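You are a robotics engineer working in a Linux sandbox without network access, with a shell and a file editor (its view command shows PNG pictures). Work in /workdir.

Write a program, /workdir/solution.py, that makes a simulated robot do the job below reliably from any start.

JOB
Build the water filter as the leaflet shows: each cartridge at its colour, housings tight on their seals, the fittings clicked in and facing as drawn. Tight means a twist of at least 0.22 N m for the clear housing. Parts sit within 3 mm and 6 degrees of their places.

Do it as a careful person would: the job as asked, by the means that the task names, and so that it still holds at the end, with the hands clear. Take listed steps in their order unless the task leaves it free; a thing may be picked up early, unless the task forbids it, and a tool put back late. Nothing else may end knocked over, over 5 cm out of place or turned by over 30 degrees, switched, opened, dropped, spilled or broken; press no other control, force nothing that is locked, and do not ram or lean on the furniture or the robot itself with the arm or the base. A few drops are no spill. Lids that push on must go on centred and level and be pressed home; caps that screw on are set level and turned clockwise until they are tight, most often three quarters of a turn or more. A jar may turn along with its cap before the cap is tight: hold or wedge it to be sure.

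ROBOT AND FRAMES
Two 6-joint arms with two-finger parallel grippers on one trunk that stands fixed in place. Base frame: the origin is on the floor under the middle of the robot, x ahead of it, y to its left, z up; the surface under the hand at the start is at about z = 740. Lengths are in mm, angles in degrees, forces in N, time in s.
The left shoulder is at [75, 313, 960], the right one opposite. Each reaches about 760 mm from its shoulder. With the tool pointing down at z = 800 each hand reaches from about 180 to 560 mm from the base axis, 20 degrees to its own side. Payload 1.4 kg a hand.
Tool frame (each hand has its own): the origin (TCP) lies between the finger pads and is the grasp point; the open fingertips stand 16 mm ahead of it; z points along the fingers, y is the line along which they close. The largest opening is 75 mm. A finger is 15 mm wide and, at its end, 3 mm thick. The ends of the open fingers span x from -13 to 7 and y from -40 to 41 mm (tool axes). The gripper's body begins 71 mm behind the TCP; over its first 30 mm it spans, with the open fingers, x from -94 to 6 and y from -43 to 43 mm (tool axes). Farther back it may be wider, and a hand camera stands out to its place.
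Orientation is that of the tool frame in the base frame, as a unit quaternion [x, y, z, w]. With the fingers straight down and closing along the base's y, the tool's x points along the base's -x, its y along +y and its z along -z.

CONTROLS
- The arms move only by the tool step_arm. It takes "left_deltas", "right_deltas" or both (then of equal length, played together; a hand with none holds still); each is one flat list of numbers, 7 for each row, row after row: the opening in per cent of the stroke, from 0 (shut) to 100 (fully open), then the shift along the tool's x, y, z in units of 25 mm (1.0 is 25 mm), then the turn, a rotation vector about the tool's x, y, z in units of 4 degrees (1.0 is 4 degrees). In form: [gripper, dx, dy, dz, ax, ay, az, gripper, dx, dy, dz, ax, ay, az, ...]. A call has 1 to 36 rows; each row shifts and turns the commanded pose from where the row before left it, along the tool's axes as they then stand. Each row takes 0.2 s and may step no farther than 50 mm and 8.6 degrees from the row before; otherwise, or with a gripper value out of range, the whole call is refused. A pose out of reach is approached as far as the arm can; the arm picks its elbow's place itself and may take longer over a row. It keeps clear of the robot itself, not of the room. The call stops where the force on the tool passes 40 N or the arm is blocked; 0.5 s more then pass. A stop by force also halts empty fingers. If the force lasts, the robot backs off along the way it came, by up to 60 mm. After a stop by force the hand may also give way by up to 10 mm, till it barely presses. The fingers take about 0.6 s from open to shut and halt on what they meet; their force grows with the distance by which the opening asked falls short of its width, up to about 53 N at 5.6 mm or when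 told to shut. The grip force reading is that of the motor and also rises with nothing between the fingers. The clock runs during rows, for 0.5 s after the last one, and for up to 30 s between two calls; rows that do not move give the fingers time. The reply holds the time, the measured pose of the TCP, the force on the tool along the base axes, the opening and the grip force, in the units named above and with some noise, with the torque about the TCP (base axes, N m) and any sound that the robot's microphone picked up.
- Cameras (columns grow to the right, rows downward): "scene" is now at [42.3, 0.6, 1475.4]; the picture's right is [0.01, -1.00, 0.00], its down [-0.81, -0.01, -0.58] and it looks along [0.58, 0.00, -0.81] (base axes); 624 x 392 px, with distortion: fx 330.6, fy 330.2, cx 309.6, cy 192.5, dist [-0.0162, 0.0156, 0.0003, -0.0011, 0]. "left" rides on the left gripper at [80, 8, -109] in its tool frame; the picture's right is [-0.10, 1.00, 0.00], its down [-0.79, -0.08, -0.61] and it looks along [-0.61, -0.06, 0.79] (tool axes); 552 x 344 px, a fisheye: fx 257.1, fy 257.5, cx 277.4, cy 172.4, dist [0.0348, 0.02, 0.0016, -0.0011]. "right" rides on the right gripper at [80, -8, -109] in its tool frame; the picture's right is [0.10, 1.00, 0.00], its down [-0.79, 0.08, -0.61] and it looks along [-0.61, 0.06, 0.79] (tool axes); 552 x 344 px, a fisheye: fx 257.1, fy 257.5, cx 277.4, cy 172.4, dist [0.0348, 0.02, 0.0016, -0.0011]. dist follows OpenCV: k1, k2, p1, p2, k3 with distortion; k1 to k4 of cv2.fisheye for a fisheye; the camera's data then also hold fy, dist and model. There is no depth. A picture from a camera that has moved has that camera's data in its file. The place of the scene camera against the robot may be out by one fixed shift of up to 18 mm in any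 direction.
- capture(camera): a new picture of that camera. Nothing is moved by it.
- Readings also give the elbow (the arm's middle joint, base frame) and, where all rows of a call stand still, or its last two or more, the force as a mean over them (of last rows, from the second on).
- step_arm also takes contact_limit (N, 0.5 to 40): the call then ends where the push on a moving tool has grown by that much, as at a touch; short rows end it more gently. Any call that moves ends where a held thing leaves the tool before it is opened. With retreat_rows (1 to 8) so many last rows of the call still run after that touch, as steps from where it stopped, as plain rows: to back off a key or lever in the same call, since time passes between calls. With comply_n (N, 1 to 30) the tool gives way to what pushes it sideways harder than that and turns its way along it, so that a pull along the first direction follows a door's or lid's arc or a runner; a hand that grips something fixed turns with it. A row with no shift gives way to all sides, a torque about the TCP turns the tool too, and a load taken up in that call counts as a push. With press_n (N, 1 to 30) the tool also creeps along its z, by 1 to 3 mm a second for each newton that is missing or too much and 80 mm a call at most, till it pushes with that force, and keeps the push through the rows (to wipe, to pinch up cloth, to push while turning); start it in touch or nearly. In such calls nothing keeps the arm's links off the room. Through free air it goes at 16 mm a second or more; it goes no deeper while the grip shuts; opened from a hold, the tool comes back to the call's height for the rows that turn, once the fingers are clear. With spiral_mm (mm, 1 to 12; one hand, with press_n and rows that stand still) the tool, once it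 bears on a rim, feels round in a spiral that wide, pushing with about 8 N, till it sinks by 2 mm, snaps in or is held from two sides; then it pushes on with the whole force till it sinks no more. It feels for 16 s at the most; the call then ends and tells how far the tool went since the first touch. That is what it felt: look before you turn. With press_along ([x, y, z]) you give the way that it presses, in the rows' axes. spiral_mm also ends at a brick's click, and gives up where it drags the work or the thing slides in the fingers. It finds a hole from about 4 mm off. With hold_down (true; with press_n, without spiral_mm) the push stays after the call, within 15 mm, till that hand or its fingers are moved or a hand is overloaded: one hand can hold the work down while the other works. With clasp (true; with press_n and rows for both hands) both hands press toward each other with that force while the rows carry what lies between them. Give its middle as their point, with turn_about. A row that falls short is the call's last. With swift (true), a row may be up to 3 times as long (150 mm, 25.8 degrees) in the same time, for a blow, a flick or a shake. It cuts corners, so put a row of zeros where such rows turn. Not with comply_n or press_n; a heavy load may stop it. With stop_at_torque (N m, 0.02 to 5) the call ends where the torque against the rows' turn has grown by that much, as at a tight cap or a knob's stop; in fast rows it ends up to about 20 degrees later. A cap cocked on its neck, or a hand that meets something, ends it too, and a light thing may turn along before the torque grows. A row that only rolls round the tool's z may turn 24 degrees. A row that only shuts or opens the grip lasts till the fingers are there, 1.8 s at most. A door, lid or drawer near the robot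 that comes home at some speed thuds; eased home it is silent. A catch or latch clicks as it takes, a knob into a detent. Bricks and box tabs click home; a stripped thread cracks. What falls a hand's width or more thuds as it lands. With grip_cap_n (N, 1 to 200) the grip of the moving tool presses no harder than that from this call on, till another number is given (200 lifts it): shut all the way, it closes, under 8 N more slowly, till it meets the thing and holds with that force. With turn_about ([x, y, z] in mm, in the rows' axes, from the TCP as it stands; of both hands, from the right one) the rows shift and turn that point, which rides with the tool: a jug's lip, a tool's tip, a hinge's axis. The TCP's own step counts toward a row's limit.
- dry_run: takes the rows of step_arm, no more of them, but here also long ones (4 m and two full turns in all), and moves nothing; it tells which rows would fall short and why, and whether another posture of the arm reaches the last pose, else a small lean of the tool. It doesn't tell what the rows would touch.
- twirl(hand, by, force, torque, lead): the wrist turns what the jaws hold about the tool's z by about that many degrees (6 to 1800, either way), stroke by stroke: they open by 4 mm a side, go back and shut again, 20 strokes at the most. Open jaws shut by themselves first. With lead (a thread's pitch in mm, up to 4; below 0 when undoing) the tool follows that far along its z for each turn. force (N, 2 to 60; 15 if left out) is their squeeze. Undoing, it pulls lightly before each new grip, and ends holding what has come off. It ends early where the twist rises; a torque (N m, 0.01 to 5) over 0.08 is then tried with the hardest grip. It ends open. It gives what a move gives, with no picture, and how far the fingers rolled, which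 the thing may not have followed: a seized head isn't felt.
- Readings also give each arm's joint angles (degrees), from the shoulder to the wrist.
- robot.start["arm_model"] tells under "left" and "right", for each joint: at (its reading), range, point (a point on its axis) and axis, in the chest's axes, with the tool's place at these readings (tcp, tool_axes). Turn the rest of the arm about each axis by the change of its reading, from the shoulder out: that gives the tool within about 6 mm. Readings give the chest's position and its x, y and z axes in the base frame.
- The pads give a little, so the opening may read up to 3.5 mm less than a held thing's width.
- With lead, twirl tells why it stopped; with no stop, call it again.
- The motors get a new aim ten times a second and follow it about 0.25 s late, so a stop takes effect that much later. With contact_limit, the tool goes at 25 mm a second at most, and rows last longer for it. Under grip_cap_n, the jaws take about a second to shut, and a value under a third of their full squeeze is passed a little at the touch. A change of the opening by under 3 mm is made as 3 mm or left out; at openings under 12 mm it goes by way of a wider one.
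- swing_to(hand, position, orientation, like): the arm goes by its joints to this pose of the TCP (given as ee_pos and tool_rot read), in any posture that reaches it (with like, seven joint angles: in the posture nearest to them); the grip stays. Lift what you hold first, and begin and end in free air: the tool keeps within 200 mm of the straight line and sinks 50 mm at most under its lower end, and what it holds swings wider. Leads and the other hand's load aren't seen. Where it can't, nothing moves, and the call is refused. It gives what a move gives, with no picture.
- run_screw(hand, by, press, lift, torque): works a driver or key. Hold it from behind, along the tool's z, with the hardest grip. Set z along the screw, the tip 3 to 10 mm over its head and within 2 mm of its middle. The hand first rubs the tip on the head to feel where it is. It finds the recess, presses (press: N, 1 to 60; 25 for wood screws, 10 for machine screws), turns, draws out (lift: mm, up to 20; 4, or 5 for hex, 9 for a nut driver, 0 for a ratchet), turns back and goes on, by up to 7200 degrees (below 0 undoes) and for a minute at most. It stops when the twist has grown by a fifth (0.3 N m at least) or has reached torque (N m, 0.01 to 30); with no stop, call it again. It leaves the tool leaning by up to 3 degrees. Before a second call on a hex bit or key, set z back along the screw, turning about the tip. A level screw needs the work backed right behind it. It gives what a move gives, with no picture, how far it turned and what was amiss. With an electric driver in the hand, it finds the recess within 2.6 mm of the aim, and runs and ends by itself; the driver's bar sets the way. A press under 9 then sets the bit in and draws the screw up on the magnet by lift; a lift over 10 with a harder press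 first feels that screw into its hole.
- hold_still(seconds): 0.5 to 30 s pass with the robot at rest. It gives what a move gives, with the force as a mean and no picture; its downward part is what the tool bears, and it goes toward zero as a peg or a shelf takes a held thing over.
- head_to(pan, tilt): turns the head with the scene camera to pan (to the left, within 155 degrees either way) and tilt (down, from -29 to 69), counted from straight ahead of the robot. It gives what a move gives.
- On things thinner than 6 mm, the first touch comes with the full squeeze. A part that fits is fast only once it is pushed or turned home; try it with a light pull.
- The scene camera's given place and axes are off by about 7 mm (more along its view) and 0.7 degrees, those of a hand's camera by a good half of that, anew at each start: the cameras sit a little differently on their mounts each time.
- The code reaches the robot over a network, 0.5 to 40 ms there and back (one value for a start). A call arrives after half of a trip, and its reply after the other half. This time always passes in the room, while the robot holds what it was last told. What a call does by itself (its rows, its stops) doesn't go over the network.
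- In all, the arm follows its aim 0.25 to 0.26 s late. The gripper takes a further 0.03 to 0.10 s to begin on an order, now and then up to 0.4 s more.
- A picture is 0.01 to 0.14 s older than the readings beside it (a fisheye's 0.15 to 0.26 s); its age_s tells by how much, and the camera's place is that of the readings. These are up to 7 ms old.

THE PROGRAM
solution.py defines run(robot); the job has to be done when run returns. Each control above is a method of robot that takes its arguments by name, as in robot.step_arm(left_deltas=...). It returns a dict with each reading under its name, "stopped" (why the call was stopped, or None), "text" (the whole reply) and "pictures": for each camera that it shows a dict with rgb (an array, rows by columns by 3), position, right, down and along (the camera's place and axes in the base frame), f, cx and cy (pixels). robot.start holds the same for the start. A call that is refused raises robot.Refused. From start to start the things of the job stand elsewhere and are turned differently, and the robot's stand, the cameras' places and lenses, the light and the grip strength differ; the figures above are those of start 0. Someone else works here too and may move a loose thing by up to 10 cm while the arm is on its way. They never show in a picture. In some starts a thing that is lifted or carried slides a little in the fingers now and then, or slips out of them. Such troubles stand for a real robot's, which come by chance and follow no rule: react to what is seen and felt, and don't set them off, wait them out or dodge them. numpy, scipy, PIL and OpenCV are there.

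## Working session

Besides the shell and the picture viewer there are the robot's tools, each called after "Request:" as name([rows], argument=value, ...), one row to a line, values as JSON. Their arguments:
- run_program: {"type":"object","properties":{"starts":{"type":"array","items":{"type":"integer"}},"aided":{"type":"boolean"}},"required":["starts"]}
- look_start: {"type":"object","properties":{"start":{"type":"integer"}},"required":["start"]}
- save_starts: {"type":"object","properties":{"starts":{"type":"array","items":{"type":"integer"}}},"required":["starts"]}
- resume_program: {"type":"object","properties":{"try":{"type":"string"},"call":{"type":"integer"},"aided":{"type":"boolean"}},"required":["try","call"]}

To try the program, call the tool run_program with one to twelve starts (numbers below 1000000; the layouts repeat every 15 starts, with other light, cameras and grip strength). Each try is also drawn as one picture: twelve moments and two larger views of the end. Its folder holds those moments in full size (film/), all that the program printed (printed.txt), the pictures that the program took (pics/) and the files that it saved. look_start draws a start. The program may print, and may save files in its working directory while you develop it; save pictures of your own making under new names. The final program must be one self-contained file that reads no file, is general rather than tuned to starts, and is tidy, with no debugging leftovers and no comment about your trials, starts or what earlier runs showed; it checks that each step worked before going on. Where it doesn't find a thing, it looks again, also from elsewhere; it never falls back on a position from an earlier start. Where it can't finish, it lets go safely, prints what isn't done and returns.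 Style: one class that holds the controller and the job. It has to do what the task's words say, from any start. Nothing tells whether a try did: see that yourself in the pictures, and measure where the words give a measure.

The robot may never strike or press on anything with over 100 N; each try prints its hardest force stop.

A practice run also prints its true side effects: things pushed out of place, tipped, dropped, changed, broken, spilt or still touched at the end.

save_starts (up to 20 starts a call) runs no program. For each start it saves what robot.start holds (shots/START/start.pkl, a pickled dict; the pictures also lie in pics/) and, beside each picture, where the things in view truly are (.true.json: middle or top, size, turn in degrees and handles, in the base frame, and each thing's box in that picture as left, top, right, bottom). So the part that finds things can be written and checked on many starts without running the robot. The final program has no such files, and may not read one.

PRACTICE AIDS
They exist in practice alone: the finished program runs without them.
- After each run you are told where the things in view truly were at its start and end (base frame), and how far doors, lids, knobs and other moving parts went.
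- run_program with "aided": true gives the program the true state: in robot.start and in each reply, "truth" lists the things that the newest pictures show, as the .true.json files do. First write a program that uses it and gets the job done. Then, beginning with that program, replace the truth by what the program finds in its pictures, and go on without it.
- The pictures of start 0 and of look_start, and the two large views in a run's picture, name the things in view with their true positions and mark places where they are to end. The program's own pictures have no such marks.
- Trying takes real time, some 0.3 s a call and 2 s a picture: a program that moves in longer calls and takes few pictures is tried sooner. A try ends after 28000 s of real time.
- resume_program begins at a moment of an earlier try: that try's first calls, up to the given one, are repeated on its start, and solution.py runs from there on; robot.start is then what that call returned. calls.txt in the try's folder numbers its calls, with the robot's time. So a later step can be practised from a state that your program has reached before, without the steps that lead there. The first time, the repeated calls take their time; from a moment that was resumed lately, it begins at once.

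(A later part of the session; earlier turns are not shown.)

```bash
cd /workdir && ls && wc -l src/*.py && cat solution.py && cat devb.py
```

```text
__pycache__
ba.py
build.sh
bund.py
dbg.py
dev2.py
devb.py
devlib.py
fb.py
geo.py
kin.py
mdl.py
mont.py
pics
plot.py
runs
shots
solution.py
src
start0
t1.py
t10.py
t11.py
t12.py
t13.py
t14.py
t15.py
t16.py
t17.py
t2.py
t20.py
t21.py
t22.py
t23.py
t24.py
t25.py
t3.py
t4.py
t5.py
t6.py
t7.py
t8.py
t9.py
tmp
vis.py
   86 src/a_geo.py
  100 src/b_shape.py
   93 src/c_parts.py
  156 src/d_vision.py
  163 src/e_arm.py
  268 src/m_class.py
  288 src/n_job.py
 1154 total
import sys; sys.path.insert(0,'/workdir')
from devb import *
def run(robot):
    d=Dev(robot); d.restore('/workdir/runs/017_start7/ck_cartridges.pkl'); d.robot.n=307
    try:
        p=[p for p in d.parts if p.kind.name=='spout'][0]; p.pose=d.things['right']@pose((-60,-60,14),(0,3,0))
        for i,(name,at) in enumerate(STEPS):
            if i<6: continue
            d.install(name,pose(at)); d.checkpoint(f'{i}')
    except Exception: d.say(traceback.format_exc())
    finally: d.save()
import importlib, copy, time, traceback
from dbg import *
class Dev(FilterBuilder):
    def __init__(s,robot):
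        s.log=[]; s.f=open('out.txt','w'); s.truth=robot.start.get('truth'); s.tag=''; s.shots=[]; s.t0=time.time()
        super().__init__(Counted(robot))
    def say(s,*a):
        print(f"[{s.reply['clock']:.0f}]",*[round(float(x),2) if isinstance(x,(float,np.floating)) else x for x in a],file=s.f,flush=True)
    def picture(s,camera):
        r=s.robot.capture(camera=camera); p=r['pictures'][camera]
        if r.get('truth'): s.truth=r['truth']
        s.log.append(dict(tag=s.tag,cam=camera,pic=p,truth=r.get('truth'),arms={h:dict(joints=a.joints.copy(),way=a.way.copy(),width=a.width,errors=a.errors.copy()) for h,a in s.arms.items()}))
        return p
    def show(s,view,items,name='',sc=2):
        cv2.imwrite(f'v{len(s.log)-1:03d}_{name}.png',paint(view,items,sc))
    def save(s):
        pickle.dump(dict(log=s.log,start=s.robot.start),open('log.pkl','wb'))
    def tr(s,name,near=None):
        "true pose relative to the true base"
        name={'orange cartridge':'mineral','black cartridge':'carbon','white cartridge':'sediment'}.get(name,name)
        T=s.reply.get('truth') or s.truth
        if not T: return ''
        b=[t for t in T if t['name']=='filter base']; 
        if b: s.tb=b[0]
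        B=truthpose(s.tb); c=[t for t in T if name in t['name'] and 'board' not in t['name']]
        return [(carry(inverse(B),t['centre']).round(1).tolist(),t['tilt'],round(wrap(t['yaw']-s.tb['yaw']))) for t in c if np.abs(carry(inverse(B),t['centre'])[0])<215]
    def F(s,a): return np.array(s.reply.get(a.name+'_mean force',s.reply[a.name+'_wrist_force']))
    def sound(s): return [l for l in s.reply['text'].splitlines() if 'sound' in l.lower() or 'heard' in l.lower() or 'click' in l.lower()]
    def part(s,name,key=None): return min([p for p in s.parts if name in p.kind.name and p.state=='loose'],key=key or (lambda p:0))
    def checkpoint(s,name):
        pickle.dump(dict(arms=s.arms,things=s.things,parts=s.parts,sightings=s.sightings,tb=getattr(s,'tb',None),extra=getattr(s,'extra',None)),open(f'ck_{name}.pkl','wb'))
        s.say('CHECKPOINT',name,'calls',s.robot.n)
    def restore(s,path):
        d=pickle.load(open(path,'rb'))
        for k,v in d.items():
            if v is not None: setattr(s,k,v)
        for p in s.parts: p.kind=KINDS[p.kind.name]
        s.read(s.robot.start)
    def rel(s,name):
        "true (bottom-ish) place relative to the base: nearest to the base"
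        return s.tr(name)
class Counted:
    def __init__(s,robot,n=0): s._r=robot; s.n=n; s.start=robot.start; s.Refused=robot.Refused
    def __getattr__(s,k):
        f=getattr(s._r,k)
        def g(**kw):
            s.n+=1
            return f(**kw)
        return g
def _send(s,arm,aims,rest=0,**o):
    j0=arm.joints.copy(); a0=arm.aim.copy()
    try: FilterBuilder.send(s,arm,aims,rest,**o)
    finally: s.moves.append(dict(hand=arm.name,j0=j0,a0=a0,aims=np.array(aims),j1=arm.joints.copy(),a1=arm.aim.copy(),rest=rest,held=arm.held.kind.name if arm.held else None,tag=s.tag,F=s.reply[arm.name+'_wrist_force'],M=s.reply[arm.name+'_wrist_torque']))
Dev.send=_send; Dev.moves=[]
def _save(s): pickle.dump(dict(log=s.log,start=s.robot.start,moves=s.moves),open('log.pkl','wb'))
Dev.save=_save
Dev.M=lambda s,a: np.array(s.reply[a.name+'_wrist_torque'])
```

```bash
cd /workdir && cat src/a_geo.py src/b_shape.py src/c_parts.py
```

```text
"""Builds the three-stage water filter with two arms, guided by the cameras.

Lengths are in mm, angles in degrees, forces in N and torques in N m. Poses are
4 x 4 matrices. Things are found by fitting models of their outlines to the
edges in a picture; the arms are calibrated against the filter base.
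"""
from itertools import product
from types import SimpleNamespace as Record

import cv2
import numpy as np
from scipy import ndimage
from scipy.optimize import least_squares
from scipy.spatial.transform import Rotation

# ---------------------------------------------------------------- geometry

UP = np.array([0.0, 0.0, 1.0])


def unit(v):
    v = np.asarray(v, float)
    return v / (np.linalg.norm(v, axis=-1, keepdims=True) + 1e-12)


def pose(at=(0, 0, 0), turn=(0, 0, 0)):
    """The pose with this place and this rotation vector."""
    T = np.eye(4)
    T[:3, :3] = cv2.Rodrigues(np.radians(np.asarray(turn, float)))[0]
    T[:3, 3] = at
    return T


def upright(x, y, z, yaw=0.0):
    return pose((x, y, z), (0, 0, yaw))


def inverse(T):
    return np.linalg.inv(T)


def carry(T, points):
    return np.asarray(points, float) @ T[:3, :3].T + T[:3, 3]


def nudge(T, step):
    """T shifted by step[:3] and turned about its own origin by step[3:], in the outer axes."""
    out = pose(turn=step[3:]) @ T
    out[:3, 3] = T[:3, 3] + step[:3]
    return out


def shifted(T, by):
    return nudge(T, np.r_[by, 0, 0, 0])


def gap(A, B):
    """The step for which nudge(A, step) is B."""
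    turn = Rotation.from_matrix(B[:3, :3] @ A[:3, :3].T).as_rotvec()
    return np.r_[B[:3, 3] - A[:3, 3], np.degrees(turn)]


def heading(v):
    return np.degrees(np.arctan2(v[1], v[0]))


def wrap(angle, period=360.0):
    return (angle + period / 2) % period - period / 2


def tilt(T):
    return np.degrees(np.arccos(np.clip(T[2, 2], -1, 1)))


def tool_at(at, yaw=0.0, pitch=0.0, lean=0.0):
    """A tool pose: fingers down, raised by pitch towards yaw, and leant about that direction."""
    return (upright(*at, yaw) @ pose(turn=(lean, 0, 0)) @ pose(turn=(0, -pitch, 0))
            @ np.diag([-1.0, 1.0, -1.0, 1.0]))


def between(A, B, step=25.0, turn=5.0):
    """Evenly spaced poses from just after A up to B."""
    d = gap(A, B)
    n = int(max(1, np.ceil(np.linalg.norm(d[:3]) / step), np.ceil(np.linalg.norm(d[3:]) / turn)))
    return [nudge(A, d * i / n) for i in range(1, n + 1)]


# ---------------------------------------------------------------- outline models
#
# A model is a table with one row for each bit of outline: a point, its tangent, the
# direction in which the edge faces, the radius by which it is rounded, how nearly the
# outline's normal must agree with that direction to be seen, and a colour cue. A cue
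# weighs the step of log(r, g, b) from the outside to the inside; "any" takes its size.

CUES = {"any": (0, 0, 0), "bright": (.33, .33, .33), "dark": (-.33, -.33, -.33),
        "blue": (-.6, 0, .6), "orange": (.6, 0, -.6), "red": (1, -1.4, .4),
        "ungreen": (1.3, -1.5, .2)}
CUE_WEIGHTS = np.array(list(CUES.values()), np.float32)


def bits(points, tangent, facing, radius, limit, cue, both_ways=True):
    n = len(points)
    rows = np.c_[points, np.broadcast_to(unit(tangent), (n, 3)), np.broadcast_to(unit(facing), (n, 3)),
                 np.tile([radius, limit, list(CUES).index(cue)], (n, 1))]
    if not both_ways:
        return rows
    back = rows.copy()
    back[:, 3:6] *= -1
    return np.r_[rows, back]


def spaced(a, b, n):
    return np.asarray(a, float) + np.outer((np.arange(n) + .5) / n, np.subtract(b, a))


def spokes(n):
    a = (np.arange(n) + .5) * 2 * np.pi / n
    return np.c_[np.cos(a), np.sin(a), 0 * a]


def rim(z, r, side, cue, n=36, fillet=0.0):
    """The upper (side 1) or lower (side -1) rim of a cylinder, where it is an outline."""
    d = spokes(n)
    return bits((r - fillet) * d + (z - side * fillet) * UP, np.cross(UP, d), d + side * UP, fillet, .72, cue)


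def ring(z, r, cue, n=24, facing=0):
    """A circle drawn on a face; with facing 1 or -1, only its half nearer to that side of the view."""
    d = spokes(n)
    return bits(r * d + z * UP, np.cross(UP, d), d + .6 * facing * UP, 0, .55 if facing else -2, cue, False)


def tube(a, b, r, cue, n):
    return bits(spaced(a, b, n), np.subtract(b, a), UP, r, -2, cue)


def wall(z0, z1, r, cue, n):
    return tube(z0 * UP, z1 * UP, r, cue, n)


def cylinder(z0, z1, r, cue, n=36, fillet=0.0):
    sides = max(1, int(round((z1 - z0) * n / (2 * np.pi * r) / 1.5)))
    return np.r_[rim(z1, r, 1, cue, n, fillet), rim(z0, r, -1, cue, n), wall(z0 + 1, z1 - 1 - fillet, r, cue, sides)]


def hoop(z, outer, inner, thickness, cue, n=40):
    """A flat ring with rounded edges."""
    d, r = spokes(n), thickness / 2
    return np.concatenate([bits(radius * d + z * UP, np.cross(UP, d), side * d, r, 0, cue)
                           for radius, side in ((outer - r, 1), (inner + r, -1))])


def bend(z, r, tube_radius, cue, n):
    """A half circle of tube that rises from the z axis and comes down at x = 2 r."""
    a = np.radians(np.linspace(175, 5, n))
    d = np.c_[np.cos(a), 0 * a, np.sin(a)]
    return bits((r, 0, z) + r * d, np.cross((0, 1, 0), d), UP, tube_radius, -2, cue)


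def sides_of(a, b, z):
    corners = np.array([[-a, -b, z], [a, -b, z], [a, b, z], [-a, b, z]], float)
    return zip(corners, np.roll(corners, -1, 0))


def patch(z, a, b, cue):
    return np.concatenate([bits(spaced(p, q, int(np.linalg.norm(q - p) / 4)), q - p, UP, 0, -2, cue, False)
                           for p, q in sides_of(a, b, z)])


def slab(z, a, b, side, fillet, cue):
    return np.concatenate([bits(spaced(p, q, int(np.linalg.norm(q - p) / 8)), q - p,
                                np.cross(unit(q - p), UP) + side * UP, fillet, .72, cue)
                           for p, q in sides_of(a - fillet, b - fillet, z - side * fillet)])


def put(T, *models):
    """The models joined and moved by T."""
    rows = np.concatenate(models)
    return np.c_[carry(T, rows[:, :3]), rows[:, 3:6] @ T[:3, :3].T, rows[:, 6:9] @ T[:3, :3].T, rows[:, 9:]]


def stand(T, solids):
    """Upright cylinders (x, y, z0, z1, r) of a thing, with the thing at T."""
    ends = [carry(T, [(x, y, z0), (x, y, z1)]) for x, y, z0, z1, _ in solids]
    return [(*end[:, :2].mean(0), *np.sort(end[:, 2]), solid[4]) for end, solid in zip(ends, solids)]


# ---------------------------------------------------------------- the kit
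#
# A part's frame has its origin in the middle of its lower end and z along its axis. Like
# the base's, its x points to the right and its y to the back when it faces as drawn.

TABLE = 740.0
DECK, NECK_TOP, SOCKET_TOP = 32.0, 46.0, 46.6
NECKS = (-85.0, 0.0, 85.0)
SOCKETS = {"elbow": (-160, 30), "gauge": (-160, -28), "spout": (160, 30), "wheel": (160, -28)}

BASE = np.concatenate([
    slab(DECK, 190.2, 55, 1, 4.2, "ungreen"), slab(3.8, 190.2, 55, -1, 4.2, "ungreen"),
    put(pose((0, -42.5, 0)), patch(DECK, 17.7, 5.9, "dark")),
    put(pose((85, -42.5, 0)), patch(DECK, 17.8, 6.3, "orange")),
    *(put(pose((x, 0, 0)), cylinder(NECK_TOP, 60, 6.1, "blue", 15, 3.7), ring(44.3, 22, "bright", 27, -1))
      for x in NECKS),
    *(put(pose((*SOCKETS[name], 0)), rim(DECK, 10.1, -1, "dark", 21), wall(33, 44, 10.1, "dark", 4),
          ring(SOCKET_TOP, 4.8, "dark", 12)) for name in ("elbow", "gauge", "spout")),
    put(pose((*SOCKETS["wheel"], 0)), wall(49, 55, 3.8, "orange", 3), ring(45.5, 11.4, "dark", 23, -1))])

BASE_SOLIDS = [*((x, 0, DECK, top, r) for x in NECKS for top, r in ((NECK_TOP, 22), (60, 6))),
               *((x, y, DECK, SOCKET_TOP, 10) for x, y in SOCKETS.values()), (*SOCKETS["wheel"], DECK, 57, 4)]

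FIXTURES = {"base": BASE, **{hand: np.r_[slab(12, 120, depth, 1, 2, "orange"), slab(0, 120, depth, -1, 2, "orange")]
                             for hand, depth in (("left", 135), ("right", 110))}}
CALIBRATION_VIEWS = (  # the thing (None: the hand's board), x on it, distance, yaw, pitch and lean for the left hand
    ("base", -20, 330, -20, 15, 0), ("base", -70, 230, 0, 15, 0), ("base", -30, 230, -45, 25, 0),
    ("base", 60, 230, -45, 40, 0), ("base", 30, 240, -20, 35, 0), ("base", 0, 260, -20, 25, -15),
    ("base", 0, 260, -30, 20, 20), ("base", 0, 330, -10, 40, 0),
    (None, 0, 360, 30, 25, 0), (None, 0, 380, 0, 30, 0), (None, 0, 360, -35, 20, 0), (None, 0, 370, 0, 10, 0))


def cartridge(cue, radius):
    model = np.r_[rim(100, radius, 1, cue, fillet=1.5), rim(0, radius, -1, cue, fillet=2), wall(3, 97, radius, cue, 20)]
    return dict(model=model, hand="left", rest=12, grip=(0, 0, 78), squeeze=25, width=37, gape=62, entry=14, hop=4,
                pitches=(40, 45, 35, 50, 55), solids=[(0, 0, 0, 100, 19)])


# For each kind of part: its outline, the hand that takes it and its height at rest over the table;
# the point to grip, how far the pads' middle stays short of it, the width there, the opening
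# beforehand and the force; the hand's pitches and leans in the order of preference; the height
# over its seat at which it begins to go on, and the step for feeling about there; its bulk.
ACROSS, FRONT = pose(turn=(0, -90, 0)), pose(turn=(90, 0, 0))
USUAL = dict(round=True, clicks=False, leans=(0,), droop=0, depth=3, squeeze=200, entry=12.6, hop=2)
KINDS = {name: Record(**{**USUAL, "name": name, **facts}) for name, facts in {
    "seal": dict(
        model=hoop(2, 27.9, 22.7, 4, "red"), hand="left", rest=20, grip=(0, 0, 2), depth=10.5, width=56, gape=72,
        squeeze=6, pitches=(30, 20, 40, 50), entry=14, solids=[(0, 0, 0, 4, 28)]),
    "white cartridge": cartridge("any", 19),
    "black cartridge": cartridge("dark", 18.6),
    "orange cartridge": cartridge("red", 18.8),
    "housing": dict(
        model=np.r_[rim(0, 27.2, -1, "blue", 48), wall(2, 9, 27.2, "blue", 3), wall(16, 105, 26, "any", 16),
                    ring(110.7, 26.4, "blue", 48, -1), rim(114, 26.4, 1, "blue", 48), rim(132, 16.4, 1, "blue", 30),
                    wall(119, 131, 16.4, "blue", 4)],
        hand="right", rest=12, grip=(0, 0, 126), depth=9, width=33, gape=56, pitches=(45, 40, 50, 55, 60),
        entry=104, hop=5, solids=[(0, 0, 0, 116, 27.5), (0, 0, 116, 134, 17)]),
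    "spout": dict(
        model=np.r_[rim(14, 9.25, -1, "any", 20), wall(16, 42, 9.25, "any", 8), ring(45.4, 9.25, "any", 20, -1),
                    wall(52, 110, 3.9, "any", 16), bend(114.7, 28.6, 3.9, "any", 18),
                    tube((57.2, 0, 104), (57.2, 0, 114), 3.9, "any", 3), put(pose((57.2, 0, 0)), rim(103.7, 3.9, -1, "any", 10))],
        hand="right", rest=14, grip=(0, 0, 35), width=18.5, gape=42, pitches=(57, 60), round=False, clicks=True, droop=3,
        solids=[(0, 0, 0, 50, 9.5), (0, 0, 50, 125, 4), (12, 0, 122, 144, 9), (29, 0, 135, 148, 10),
                (46, 0, 122, 144, 9), (57, 0, 103, 125, 5)]),
    "elbow": dict(
        model=np.r_[rim(41.5, 9, 1, "blue", 24), wall(16, 40, 9, "any", 8), rim(14.4, 9, -1, "any", 24),
                    put(pose((0, 0, 34.4)) @ ACROSS, wall(11, 21, 8, "any", 4), cylinder(22.9, 26, 6.1, "blue", 16))],
        hand="left", rest=14, grip=(-8.5, 0, 35), width=34, gape=50, pitches=(20, 30, 40), round=False, clicks=True,
        solids=[(0, 0, 0, 44, 9), (-17, 0, 26, 43, 9)]),
    "gauge": dict(
        model=np.r_[wall(15, 22, 8.2, "any", 3),
                    put(pose((0, 0, 46)) @ FRONT, rim(-8.3, 19.4, -1, "dark"), wall(-7, 7, 19.4, "dark", 4),
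                        ring(8.7, 18.3, "bright", 36))],
        hand="left", rest=14, grip=(0, 0, 46), width=39, gape=56, pitches=(30, 20, 40), round=False, clicks=True,
        solids=[(0, 0, 0, 66, 10), (-11, 0, 30, 62, 10), (11, 0, 30, 62, 10)]),
    "wheel": dict(
        model=np.r_[rim(3, 11.3, -1, "blue", 24), wall(4, 10, 11.3, "blue", 2), rim(16, 16.3, -1, "blue"),
                    rim(25, 16.3, 1, "blue"), wall(17, 24, 16.3, "blue", 3)],
        hand="right", rest=12, grip=(0, 0, 19), depth=7, width=33, gape=54, pitches=(20, 30, 40), clicks=True, entry=11,
        solids=[(0, 0, 0, 25, 17)]),
}.items()}

TIGHT_HEIGHT, TIGHT_TORQUE = 36.0, .35
STEPS = [  # the leaflet's steps: what goes where on the base
    *(("seal", (x, 0, DECK)) for x in NECKS[::-1]),
    *((colour + " cartridge", (x, 0, NECK_TOP)) for colour, x in zip(("orange", "black", "white"), NECKS[::-1])),
    *(("housing", (x, 0, 42)) for x in NECKS),
    *((name, (*SOCKETS[name], z)) for name, z in (("spout", 34), ("elbow", 34), ("wheel", 46), ("gauge", 34)))]
HOPS = [(0, 0), (1, 0), (-1, 0), (0, 1), (0, -1), (2, 0), (-2, 0), (1, 1), (-1, -1), (1, -1), (-1, 1), (3, 0), (-3, 0),
        (2, 1), (-2, -1), (2, -1), (-2, 1), (0, 2), (0, -2)]
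```

```bash
cd /workdir && cat src/d_vision.py src/e_arm.py
```

```text
# ---------------------------------------------------------------- pictures


def make_view(picture, camera, hidden=None):
    """A picture made ready for fitting; camera is its pose and hidden marks pixels to leave out."""
    rgb = picture["rgb"].astype(np.float32)
    return Record(lens=picture, camera=camera, solids=[], rgb=cv2.GaussianBlur(rgb, (0, 0), .7),
                  log=np.log(cv2.GaussianBlur(rgb, (0, 0), 1.0) + 12),
                  hidden=np.zeros(rgb.shape[:2], bool) if hidden is None else hidden)


def project(view, points):
    X = (np.asarray(points, float) - view.camera[:3, 3]) @ view.camera[:3, :3]
    lens, d = view.lens, view.lens["dist"]
    if lens["model"] == "fisheye":
        r = np.hypot(X[..., 0], X[..., 1]) + 1e-12
        a = np.arctan2(r, X[..., 2])
        s = a * a
        k = a * (1 + s * (d[0] + s * (d[1] + s * (d[2] + s * d[3])))) / r
        x, y = X[..., 0] * k, X[..., 1] * k
    else:
        depth = np.maximum(X[..., 2], 1.0)
        a, b = X[..., 0] / depth, X[..., 1] / depth
        s = np.minimum(a * a + b * b, 4.0)
        k = 1 + s * (d[0] + s * (d[1] + s * d[4]))
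        x = a * k + 2 * d[2] * a * b + d[3] * (s + 2 * a * a)
        y = b * k + 2 * d[3] * a * b + d[2] * (s + 2 * b * b)
    return np.stack([lens["f"] * x + lens["cx"], lens["fy"] * y + lens["cy"]], -1)


def sample(image, pixels):
    flat = pixels.reshape(-1, pixels.shape[-2], 2).astype(np.float32)
    out = cv2.remap(image, flat, None, cv2.INTER_LINEAR, borderMode=cv2.BORDER_REPLICATE)
    return out.reshape(pixels.shape[:-1] + image.shape[2:])


def in_sight(view, pixels):
    height, width = view.hidden.shape
    u, v = np.round(pixels[..., 0]).astype(int), np.round(pixels[..., 1]).astype(int)
    inside = (u > 4) & (u < width - 5) & (v > 4) & (v < height - 5)
    return inside & ~view.hidden[np.clip(v, 0, height - 1), np.clip(u, 0, width - 1)]


def unblocked(view, points):
    """Which points no upright cylinder (x, y, z0, z1, r) of the view's solids covers."""
    eye = view.camera[:3, 3]
    ray = points - eye
    free = np.ones(len(points), bool)
    fall = np.where(np.abs(ray[:, 2]) < 1e-6, 1e-6, ray[:, 2])
    for x, y, z0, z1, r in view.solids:
        span = np.clip(np.sort([(z0 - eye[2]) / fall, (z1 - eye[2]) / fall], axis=0), 0, 1)
        to_axis = np.array([x, y]) - eye[:2]
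        near = np.clip(ray[:, :2] @ to_axis / (np.sum(ray[:, :2] ** 2, 1) + 1e-9), *span)
        free &= (span[1] <= span[0]) | (np.linalg.norm(near[:, None] * ray[:, :2] - to_axis, axis=1) > r)
    return free


def contour(view, model, T):
    """The model's outline points at pose T, their normals and tangents, and which of them show."""
    rows = put(T, model)
    ray, tangent, radius = rows[:, :3] - view.camera[:3, 3], rows[:, 3:6], rows[:, 9:10]
    across = np.cross(ray, tangent)
    s = np.clip(radius / (np.linalg.norm(across, axis=1, keepdims=True) + 1e-9), 0, .9)
    back = -unit(ray - tangent * np.sum(ray * tangent, 1, keepdims=True))
    normal = unit(across) * np.sqrt(1 - s * s) + back * s
    shows = np.sum(normal * rows[:, 6:9], 1) > rows[:, 10]
    return rows[:, :3] + radius * normal, normal, tangent, shows


def on_picture(view, points, normal, tangent):
    """Pixels of outline points, and the outward directions there."""
    pixels = project(view, points)
    along = unit(project(view, points + .2 * tangent) - pixels)
    out = np.stack([along[..., 1], -along[..., 0]], -1)
    return pixels, out * np.sign(np.sum(out * (project(view, points + .2 * normal) - pixels), -1, keepdims=True))


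def contrast(step, cue):
    """How well steps of log colour (points first) agree with the points' cues."""
    shape = (-1,) + (1,) * (step.ndim - 2)
    directed = np.sum(step * CUE_WEIGHTS[cue].reshape(shape + (3,)), -1)
    return np.where(cue.reshape(shape) == 0, .5 * np.linalg.norm(step, axis=-1), directed)


def find_edges(view, pixels, out, cue, reach):
    """Offset along out of the best edge within reach of each pixel, and its weight."""
    s = np.arange(-reach - 2, reach + 2.01, .5)
    line = pixels[:, None] + out[:, None] * s[:, None]
    side = 1.2 * np.c_[-out[:, 1], out[:, 0]][:, None]
    log, rgb = (sum(sample(image, line + k * side) for k in (-1, 0, 1)) / 3 for image in (view.log, view.rgb))
    s, rows = s[2:-2], np.arange(len(pixels))
    strength = contrast(log[:, :-4] - log[:, 4:], cue)
    merit = np.minimum(strength, .25 + .15 * strength) * np.exp(-.5 * (s / (1.2 * reach)) ** 2)
    k = np.argmax(merit[:, 2:-2], 1) + 2
    colour = unit(rgb[rows, k - 2] - rgb[rows, k + 6 - (k + 6 >= rgb.shape[1]) * 2])
    slope = np.einsum("nkc,nc->nk", rgb[:, :-4] - rgb[:, 4:], colour)
    nearby = np.abs(np.arange(len(s)) - k[:, None]) <= 3
    j = np.clip(np.argmax(np.where(nearby, slope, -1e9), 1), 1, len(s) - 2)
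    a, b, c = slope[rows, j - 1], slope[rows, j], slope[rows, j + 1]
    offset = s[j] + .5 * np.clip(.5 * (a - c) / np.minimum(a - 2 * b + c, -1e-6), -1, 1)
    peak = (b >= a) & (b >= c) & (b > 0)
    return offset, peak * np.clip((strength[rows, k] - .035) / .08, 0, 1)


def measure(view, model, T, reach):
    """The visible outline against the picture: offsets, weights and their slopes by nudges of T."""
    points, normal, tangent, shows = contour(view, model, T)
    pixels, out = on_picture(view, points, normal, tangent)
    rows = np.flatnonzero(shows & in_sight(view, pixels) & unblocked(view, points))
    points, pixels, out = points[rows], pixels[rows], out[rows]
    offset = weight = np.zeros(0)
    if len(rows):
        offset, weight = find_edges(view, pixels, out, model[rows, 11].astype(int), reach)
    G = np.stack([np.sum((project(view, points + .05 * e) - pixels) * out, 1) / .05 for e in np.eye(3)], 1)
    return Record(rows=rows, pixels=pixels, out=out, offset=offset, weight=weight,
                  slopes=np.c_[G, np.radians(np.cross(points - T[:3, 3], G))])


def fit(views, model, T, spread, reaches=(6, 4, 3, 2, 2), expected=None):
    """Refines the pose T. spread tells how far it may be from the expected one (six sigmas or a covariance)."""
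    expected = T if expected is None else expected
    spread = np.asarray(spread, float)
    prior = .5 * (np.diag(spread ** -2) if spread.ndim == 1 else np.linalg.inv(spread))
    for reach in reaches:
        seen = [measure(view, model, T, reach) for view in views]
        J, offset, weight = (np.concatenate([getattr(m, k) for m in seen]) for k in ("slopes", "offset", "weight"))
        step, drawn = np.zeros(6), prior @ gap(T, expected)
        for width in (.7, .6, .4, .3, .3):
            w = weight / (1 + ((offset - J @ step) / (width * reach)) ** 2) ** 2
            information = J.T @ (J * w[:, None])
            step = np.linalg.solve(information + prior, J.T @ (w * offset) + drawn)
        T = nudge(T, step)
    hits = np.sum(weight * np.exp(-.5 * ((offset - J @ step) / .7) ** 2))
    return Record(pose=T, hits=hits, share=hits / max(len(offset), 1), count=len(offset), information=information)


def scan(view, model, poses, span, step, keep=5):
    """The best fitting of all level shifts, up to span, of these poses."""
    ticks = np.arange(-span, span + .1, step)
    grid = np.stack([*np.meshgrid(ticks, ticks), np.zeros((len(ticks),) * 2)], -1).reshape(-1, 3)
    image = cv2.GaussianBlur(view.log, (0, 0), 1.0)
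    found = []
    for T in poses:
        points, normal, tangent, shows = contour(view, model, T)
        rows = np.flatnonzero(shows)
        rows = rows[np.linspace(0, len(rows) - 1, min(len(rows), 70)).astype(int)]
        out = on_picture(view, points[rows], normal[rows], tangent[rows])[1][:, None] * 2.0
        pixels = project(view, points[rows, None] + grid)
        agree = contrast(sample(image, pixels - out) - sample(image, pixels + out), model[rows, 11].astype(int))
        score = np.mean(in_sight(view, pixels) * np.clip(agree / .2, -.5, 1), 0).reshape(len(ticks), -1)
        peaks = np.flatnonzero(score == ndimage.maximum_filter(score, 5))
        found += [(score.flat[i], T, grid[i]) for i in peaks[np.argsort(-score.flat[peaks])[:keep]]]
    found.sort(key=lambda f: -f[0])
    return [shifted(T, by) for _, T, by in found[:keep]]


# ---------------------------------------------------------------- the arms

JOINTS = [0, 1, 3, 4, 5, 6]
STIFFNESS = np.array([1.4, 1.4, 1.4, .175, .175, .175])    # motor torque for a degree of lag
FRICTION = np.array([.2, .8, .45, .5, .42, .25])           # lag of a moving joint
BACKLASH = np.array([-.15, -.06, -.02, -.05, -.06, -.08])
USUAL_ERRORS = np.r_[np.zeros(12), 0, .07, .03, .25, .6, 0, 0, 0, 0, 0, -.9, 0]
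ERROR_SPREAD = np.r_[2, 1.5, 1.5, 2.5, 2.5, 2.5, 4, 4, 4, .4, .4, .4,
                     .01, .05, .05, .25, .25, .01, 9, 4, 3, .4, .5, .5]
FINGER_EDGE = np.array([[-41.75, 1.48, -27], [-6.33, -.2, 13.78], [6.51, 0, 14.96],
                        [6.68, 2.59, 14.72], [6.63, 7.38, -11.88], [6.93, 22.9, -50]])


def make_arm(start, hand):
    model, side = start["arm_model"][hand], 1 if hand == "left" else -1
    chest = np.array(start["chest position"])
    home = pose(model["tcp"] + chest)
    home[:3, :3] = Rotation.from_matrix(np.transpose(model["tool_axes"])).as_matrix()
    camera = pose((80, 8 * side, -109.5))
    camera[:3, :3] = Rotation.from_matrix(np.transpose(
        [[-.0975 * side, .9952, 0], [-.7873, -.0772 * side, -.6117], [-.6088, -.0597 * side, .7911]])).as_matrix()
    zero = np.array(model["at"])[JOINTS]
    arm = Record(name=hand, side=side, zero=zero, limits=np.array(model["range"])[JOINTS], home=home,
                 points=np.array(model["point"])[JOINTS] + chest, axes=unit(np.array(model["axis"])[JOINTS]),
                 camera=camera, joints=zero.copy(), aim=zero.copy(), way=np.zeros(6),
                 opening=75.0, width=75.0, held=None)
    set_errors(arm, USUAL_ERRORS)
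    return arm


def chain(arm, joints):
    """The tool's pose and the joints' points and axes."""
    T, points, axes = np.eye(4), np.zeros((6, 3)), np.zeros((6, 3))
    for i in range(6):
        points[i], axes[i] = carry(T, arm.points[i]), T[:3, :3] @ arm.axes[i]
        turn = pose(turn=arm.axes[i] * (joints[i] - arm.zero[i]))
        turn[:3, 3] = arm.points[i] - turn[:3, :3] @ arm.points[i]
        T = T @ turn
    return T @ arm.home, points, axes


def jacobian(arm, joints):
    """The tool's pose, and its nudge for a degree of each joint."""
    T, points, axes = chain(arm, joints)
    return T, np.c_[np.radians(np.cross(axes, T[:3, 3] - points)), axes].T


def solve(arm, target, joints):
    """Joint angles for a tool pose, found from these on, and by how much they miss it."""
    scale = np.array([1, 1, 1, 3, 3, 3.0])
    for _ in range(40):
        T, J = jacobian(arm, joints)
        error, J = gap(T, target) * scale, J * scale[:, None]
        if np.linalg.norm(error) < .02:
            break
        step = np.linalg.solve(J.T @ J + .01 * np.eye(6), J.T @ error)
        joints = np.clip(joints + step * min(1, 20 / np.abs(step).max()), *arm.limits.T)
    return joints, np.linalg.norm(error)


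def weight_torques(arm, joints):
    T, points, axes = chain(arm, joints)
    middles = np.r_[(points[1:4] + points[2:5]) / 2, [points[5], carry(T, (-35, 0, -85))]]
    weights = np.outer([1.3, 1.0, .4, .4, .7], -9.81 * UP)
    return np.array([np.sum(np.cross(middles - points[j], weights)[max(0, j - 1):], 0) @ axes[j] / 1000
                     for j in range(6)])


def misreading(errors, torques, way):
    """True joint angles less the read ones."""
    return errors[:6] + errors[12:18] * torques + BACKLASH * way


def finger_model(width):
    rows = []
    for side in (1, -1):
        edge = FINGER_EDGE * (1, side, 1) + (0, side * width / 2, 0)
        rows += [bits(spaced(a, b, n), (a - b) * side, UP, 0, -2, "dark", False)
                 for a, b, n in zip(edge, edge[1:], (16, 3, 1, 10, 14))]
    return np.concatenate(rows)


def gripper_cover(view, tool, width):
    """The pixels that the camera's own gripper covers."""
    finger = np.r_[FINGER_EDGE, [[7, 29, -58], [7, 20, -70], [-60, 2, -55], [7, 0, -60]]]
    body = np.array(list(product((-70, 7), (-48, 48), (-68, -100))), float)
    cover = np.zeros(view.hidden.shape, np.uint8)
    for corners in (finger + (0, width / 2, 0), finger * (1, -1, 1) - (0, width / 2, 0), body):
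        lines = np.concatenate([spaced(a, b, 8) for a in corners for b in corners])
        hull = cv2.convexHull(project(view, carry(tool, lines)).round().astype(np.int32))
        cv2.fillConvexPoly(cover, hull, 1)
    return cv2.dilate(cover, np.ones((7, 7), np.uint8)) > 0


def gripper_points(width):
    """Points on the surface of the hand, its camera and the wrist, in the tool's frame."""
    corners = [[-6.3, 0, 14], [6.6, 0, 15], [6.6, 2.6, 15], [6.6, 7.4, -12], [7, 23, -50], [7, 29, -58],
               [-40, 25, -58], [-60, 2, -55], [-6.3, 3, 14], [-30, 20, -45]]
    finger = np.concatenate([np.linspace(a, b, 4) for a, b in zip(corners, corners[1:])]) + (0, width / 2, 0)
    body = list(product(np.linspace(-94, 6, 6), np.linspace(-43, 43, 5), (-70, -101)))
    wrist = np.concatenate([38 * spokes(8) + (-45, 0, z) for z in (-130, -170, -210)])
    camera = np.r_[list(product((66, 98), (-23, 0, 23), (-97, -127))), spaced((6, 0, -105), (66, 0, -115), 4)]
    return np.r_[finger, finger * (1, -1, 1), body, wrist, camera]


def set_errors(arm, errors):
    """errors: joint offsets, the camera's seat, extra flex and the arm's mounting, six numbers each."""
    root = pose(arm.points[0])
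    mounting = nudge(root, errors[18:]) @ inverse(root)
    arm.errors, arm.seat = errors, nudge(arm.camera, errors[6:12])
    arm.true = Record(zero=arm.zero, limits=arm.limits, home=mounting @ arm.home,
                      points=carry(mounting, arm.points), axes=arm.axes @ mounting[:3, :3].T)


def lever(offset):
    """Turns a nudge of a body about one point into the nudge of a point that far from it."""
    out = np.eye(6)
    out[:3, 3:] = np.radians(np.cross(np.eye(3), offset)).T
    return out


def sighting(arm, camera, found, thing):
    """What the fit of a thing on the table (or, with None, of the fingers) tells about the arm."""
    scatter = lever(found.pose[:3, 3] - camera[:3, 3]) * (np.repeat((.3, .1), 3) if thing else np.repeat((.1, .03), 3))
    noise = .25 * np.linalg.inv(found.information + 1e-4 * np.eye(6)) + scatter @ scatter.T
    return Record(arm=arm, joints=arm.joints, way=arm.way, torques=weight_torques(arm, arm.joints), thing=thing,
                  seen=inverse(camera) @ found.pose, camera=camera, pose=found.pose, misfit=0.0,
                  whiten=np.linalg.cholesky(np.linalg.inv(noise)).T)


def calibrate(arms, sightings, things):
    """Fits the arms' errors and the things' poses on the table to the sightings."""
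    of_arm = {arm.name: 24 * i for i, arm in enumerate(arms)}
    of_thing = {name: 24 * len(arms) + 3 * i for i, name in enumerate(things)}
    size = 24 * len(arms) + 3 * len(things) + 1
    for _ in range(4):
        table = next(iter(things.values()))[2, 3]
        H = np.diag(np.r_[np.tile(ERROR_SPREAD, len(arms)), np.tile((200, 200, 30), len(things)), 1.0] ** -2)
        b = H @ np.r_[np.ravel([USUAL_ERRORS - arm.errors for arm in arms]), np.zeros(3 * len(things)), TABLE - table]
        for s in sightings:
            arm, J, i = s.arm, np.zeros((6, size)), of_arm[s.arm.name]
            tool, thing = np.eye(4), np.eye(4)
            if s.thing:
                tool, by_joint = jacobian(arm.true, s.joints + misreading(arm.errors, s.torques, s.way))
                thing = things[s.thing]
                by_joint = lever(thing[:3, 3] - tool[:3, 3]) @ by_joint
                J[:, i:i + 6], J[:, i + 12:i + 18] = by_joint, by_joint * s.torques
                J[:, i + 18:i + 24] = lever(thing[:3, 3] - arm.true.points[0])
                J[[0, 1, 5, 2], [*range(of_thing[s.thing], of_thing[s.thing] + 3), -1]] = -1
            camera = tool @ arm.seat
            J[:, i + 6:i + 12] = lever(thing[:3, 3] - camera[:3, 3]) @ np.kron(np.eye(2), tool[:3, :3])
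            J, error = s.whiten @ J, s.whiten @ gap(camera @ s.seen, thing)
            s.misfit = np.linalg.norm(error)
            weight = 1 / np.sqrt(1 + (s.misfit / 4) ** 2)
            H, b = H + weight * J.T @ J, b + weight * J.T @ error
        step = np.linalg.solve(H, b)
        for arm in arms:
            set_errors(arm, arm.errors + step[of_arm[arm.name]:][:24])
        for name in things:
            x, y, yaw = step[of_thing[name]:][:3]
            things[name] = nudge(things[name], (x, y, step[-1], 0, 0, yaw))
```

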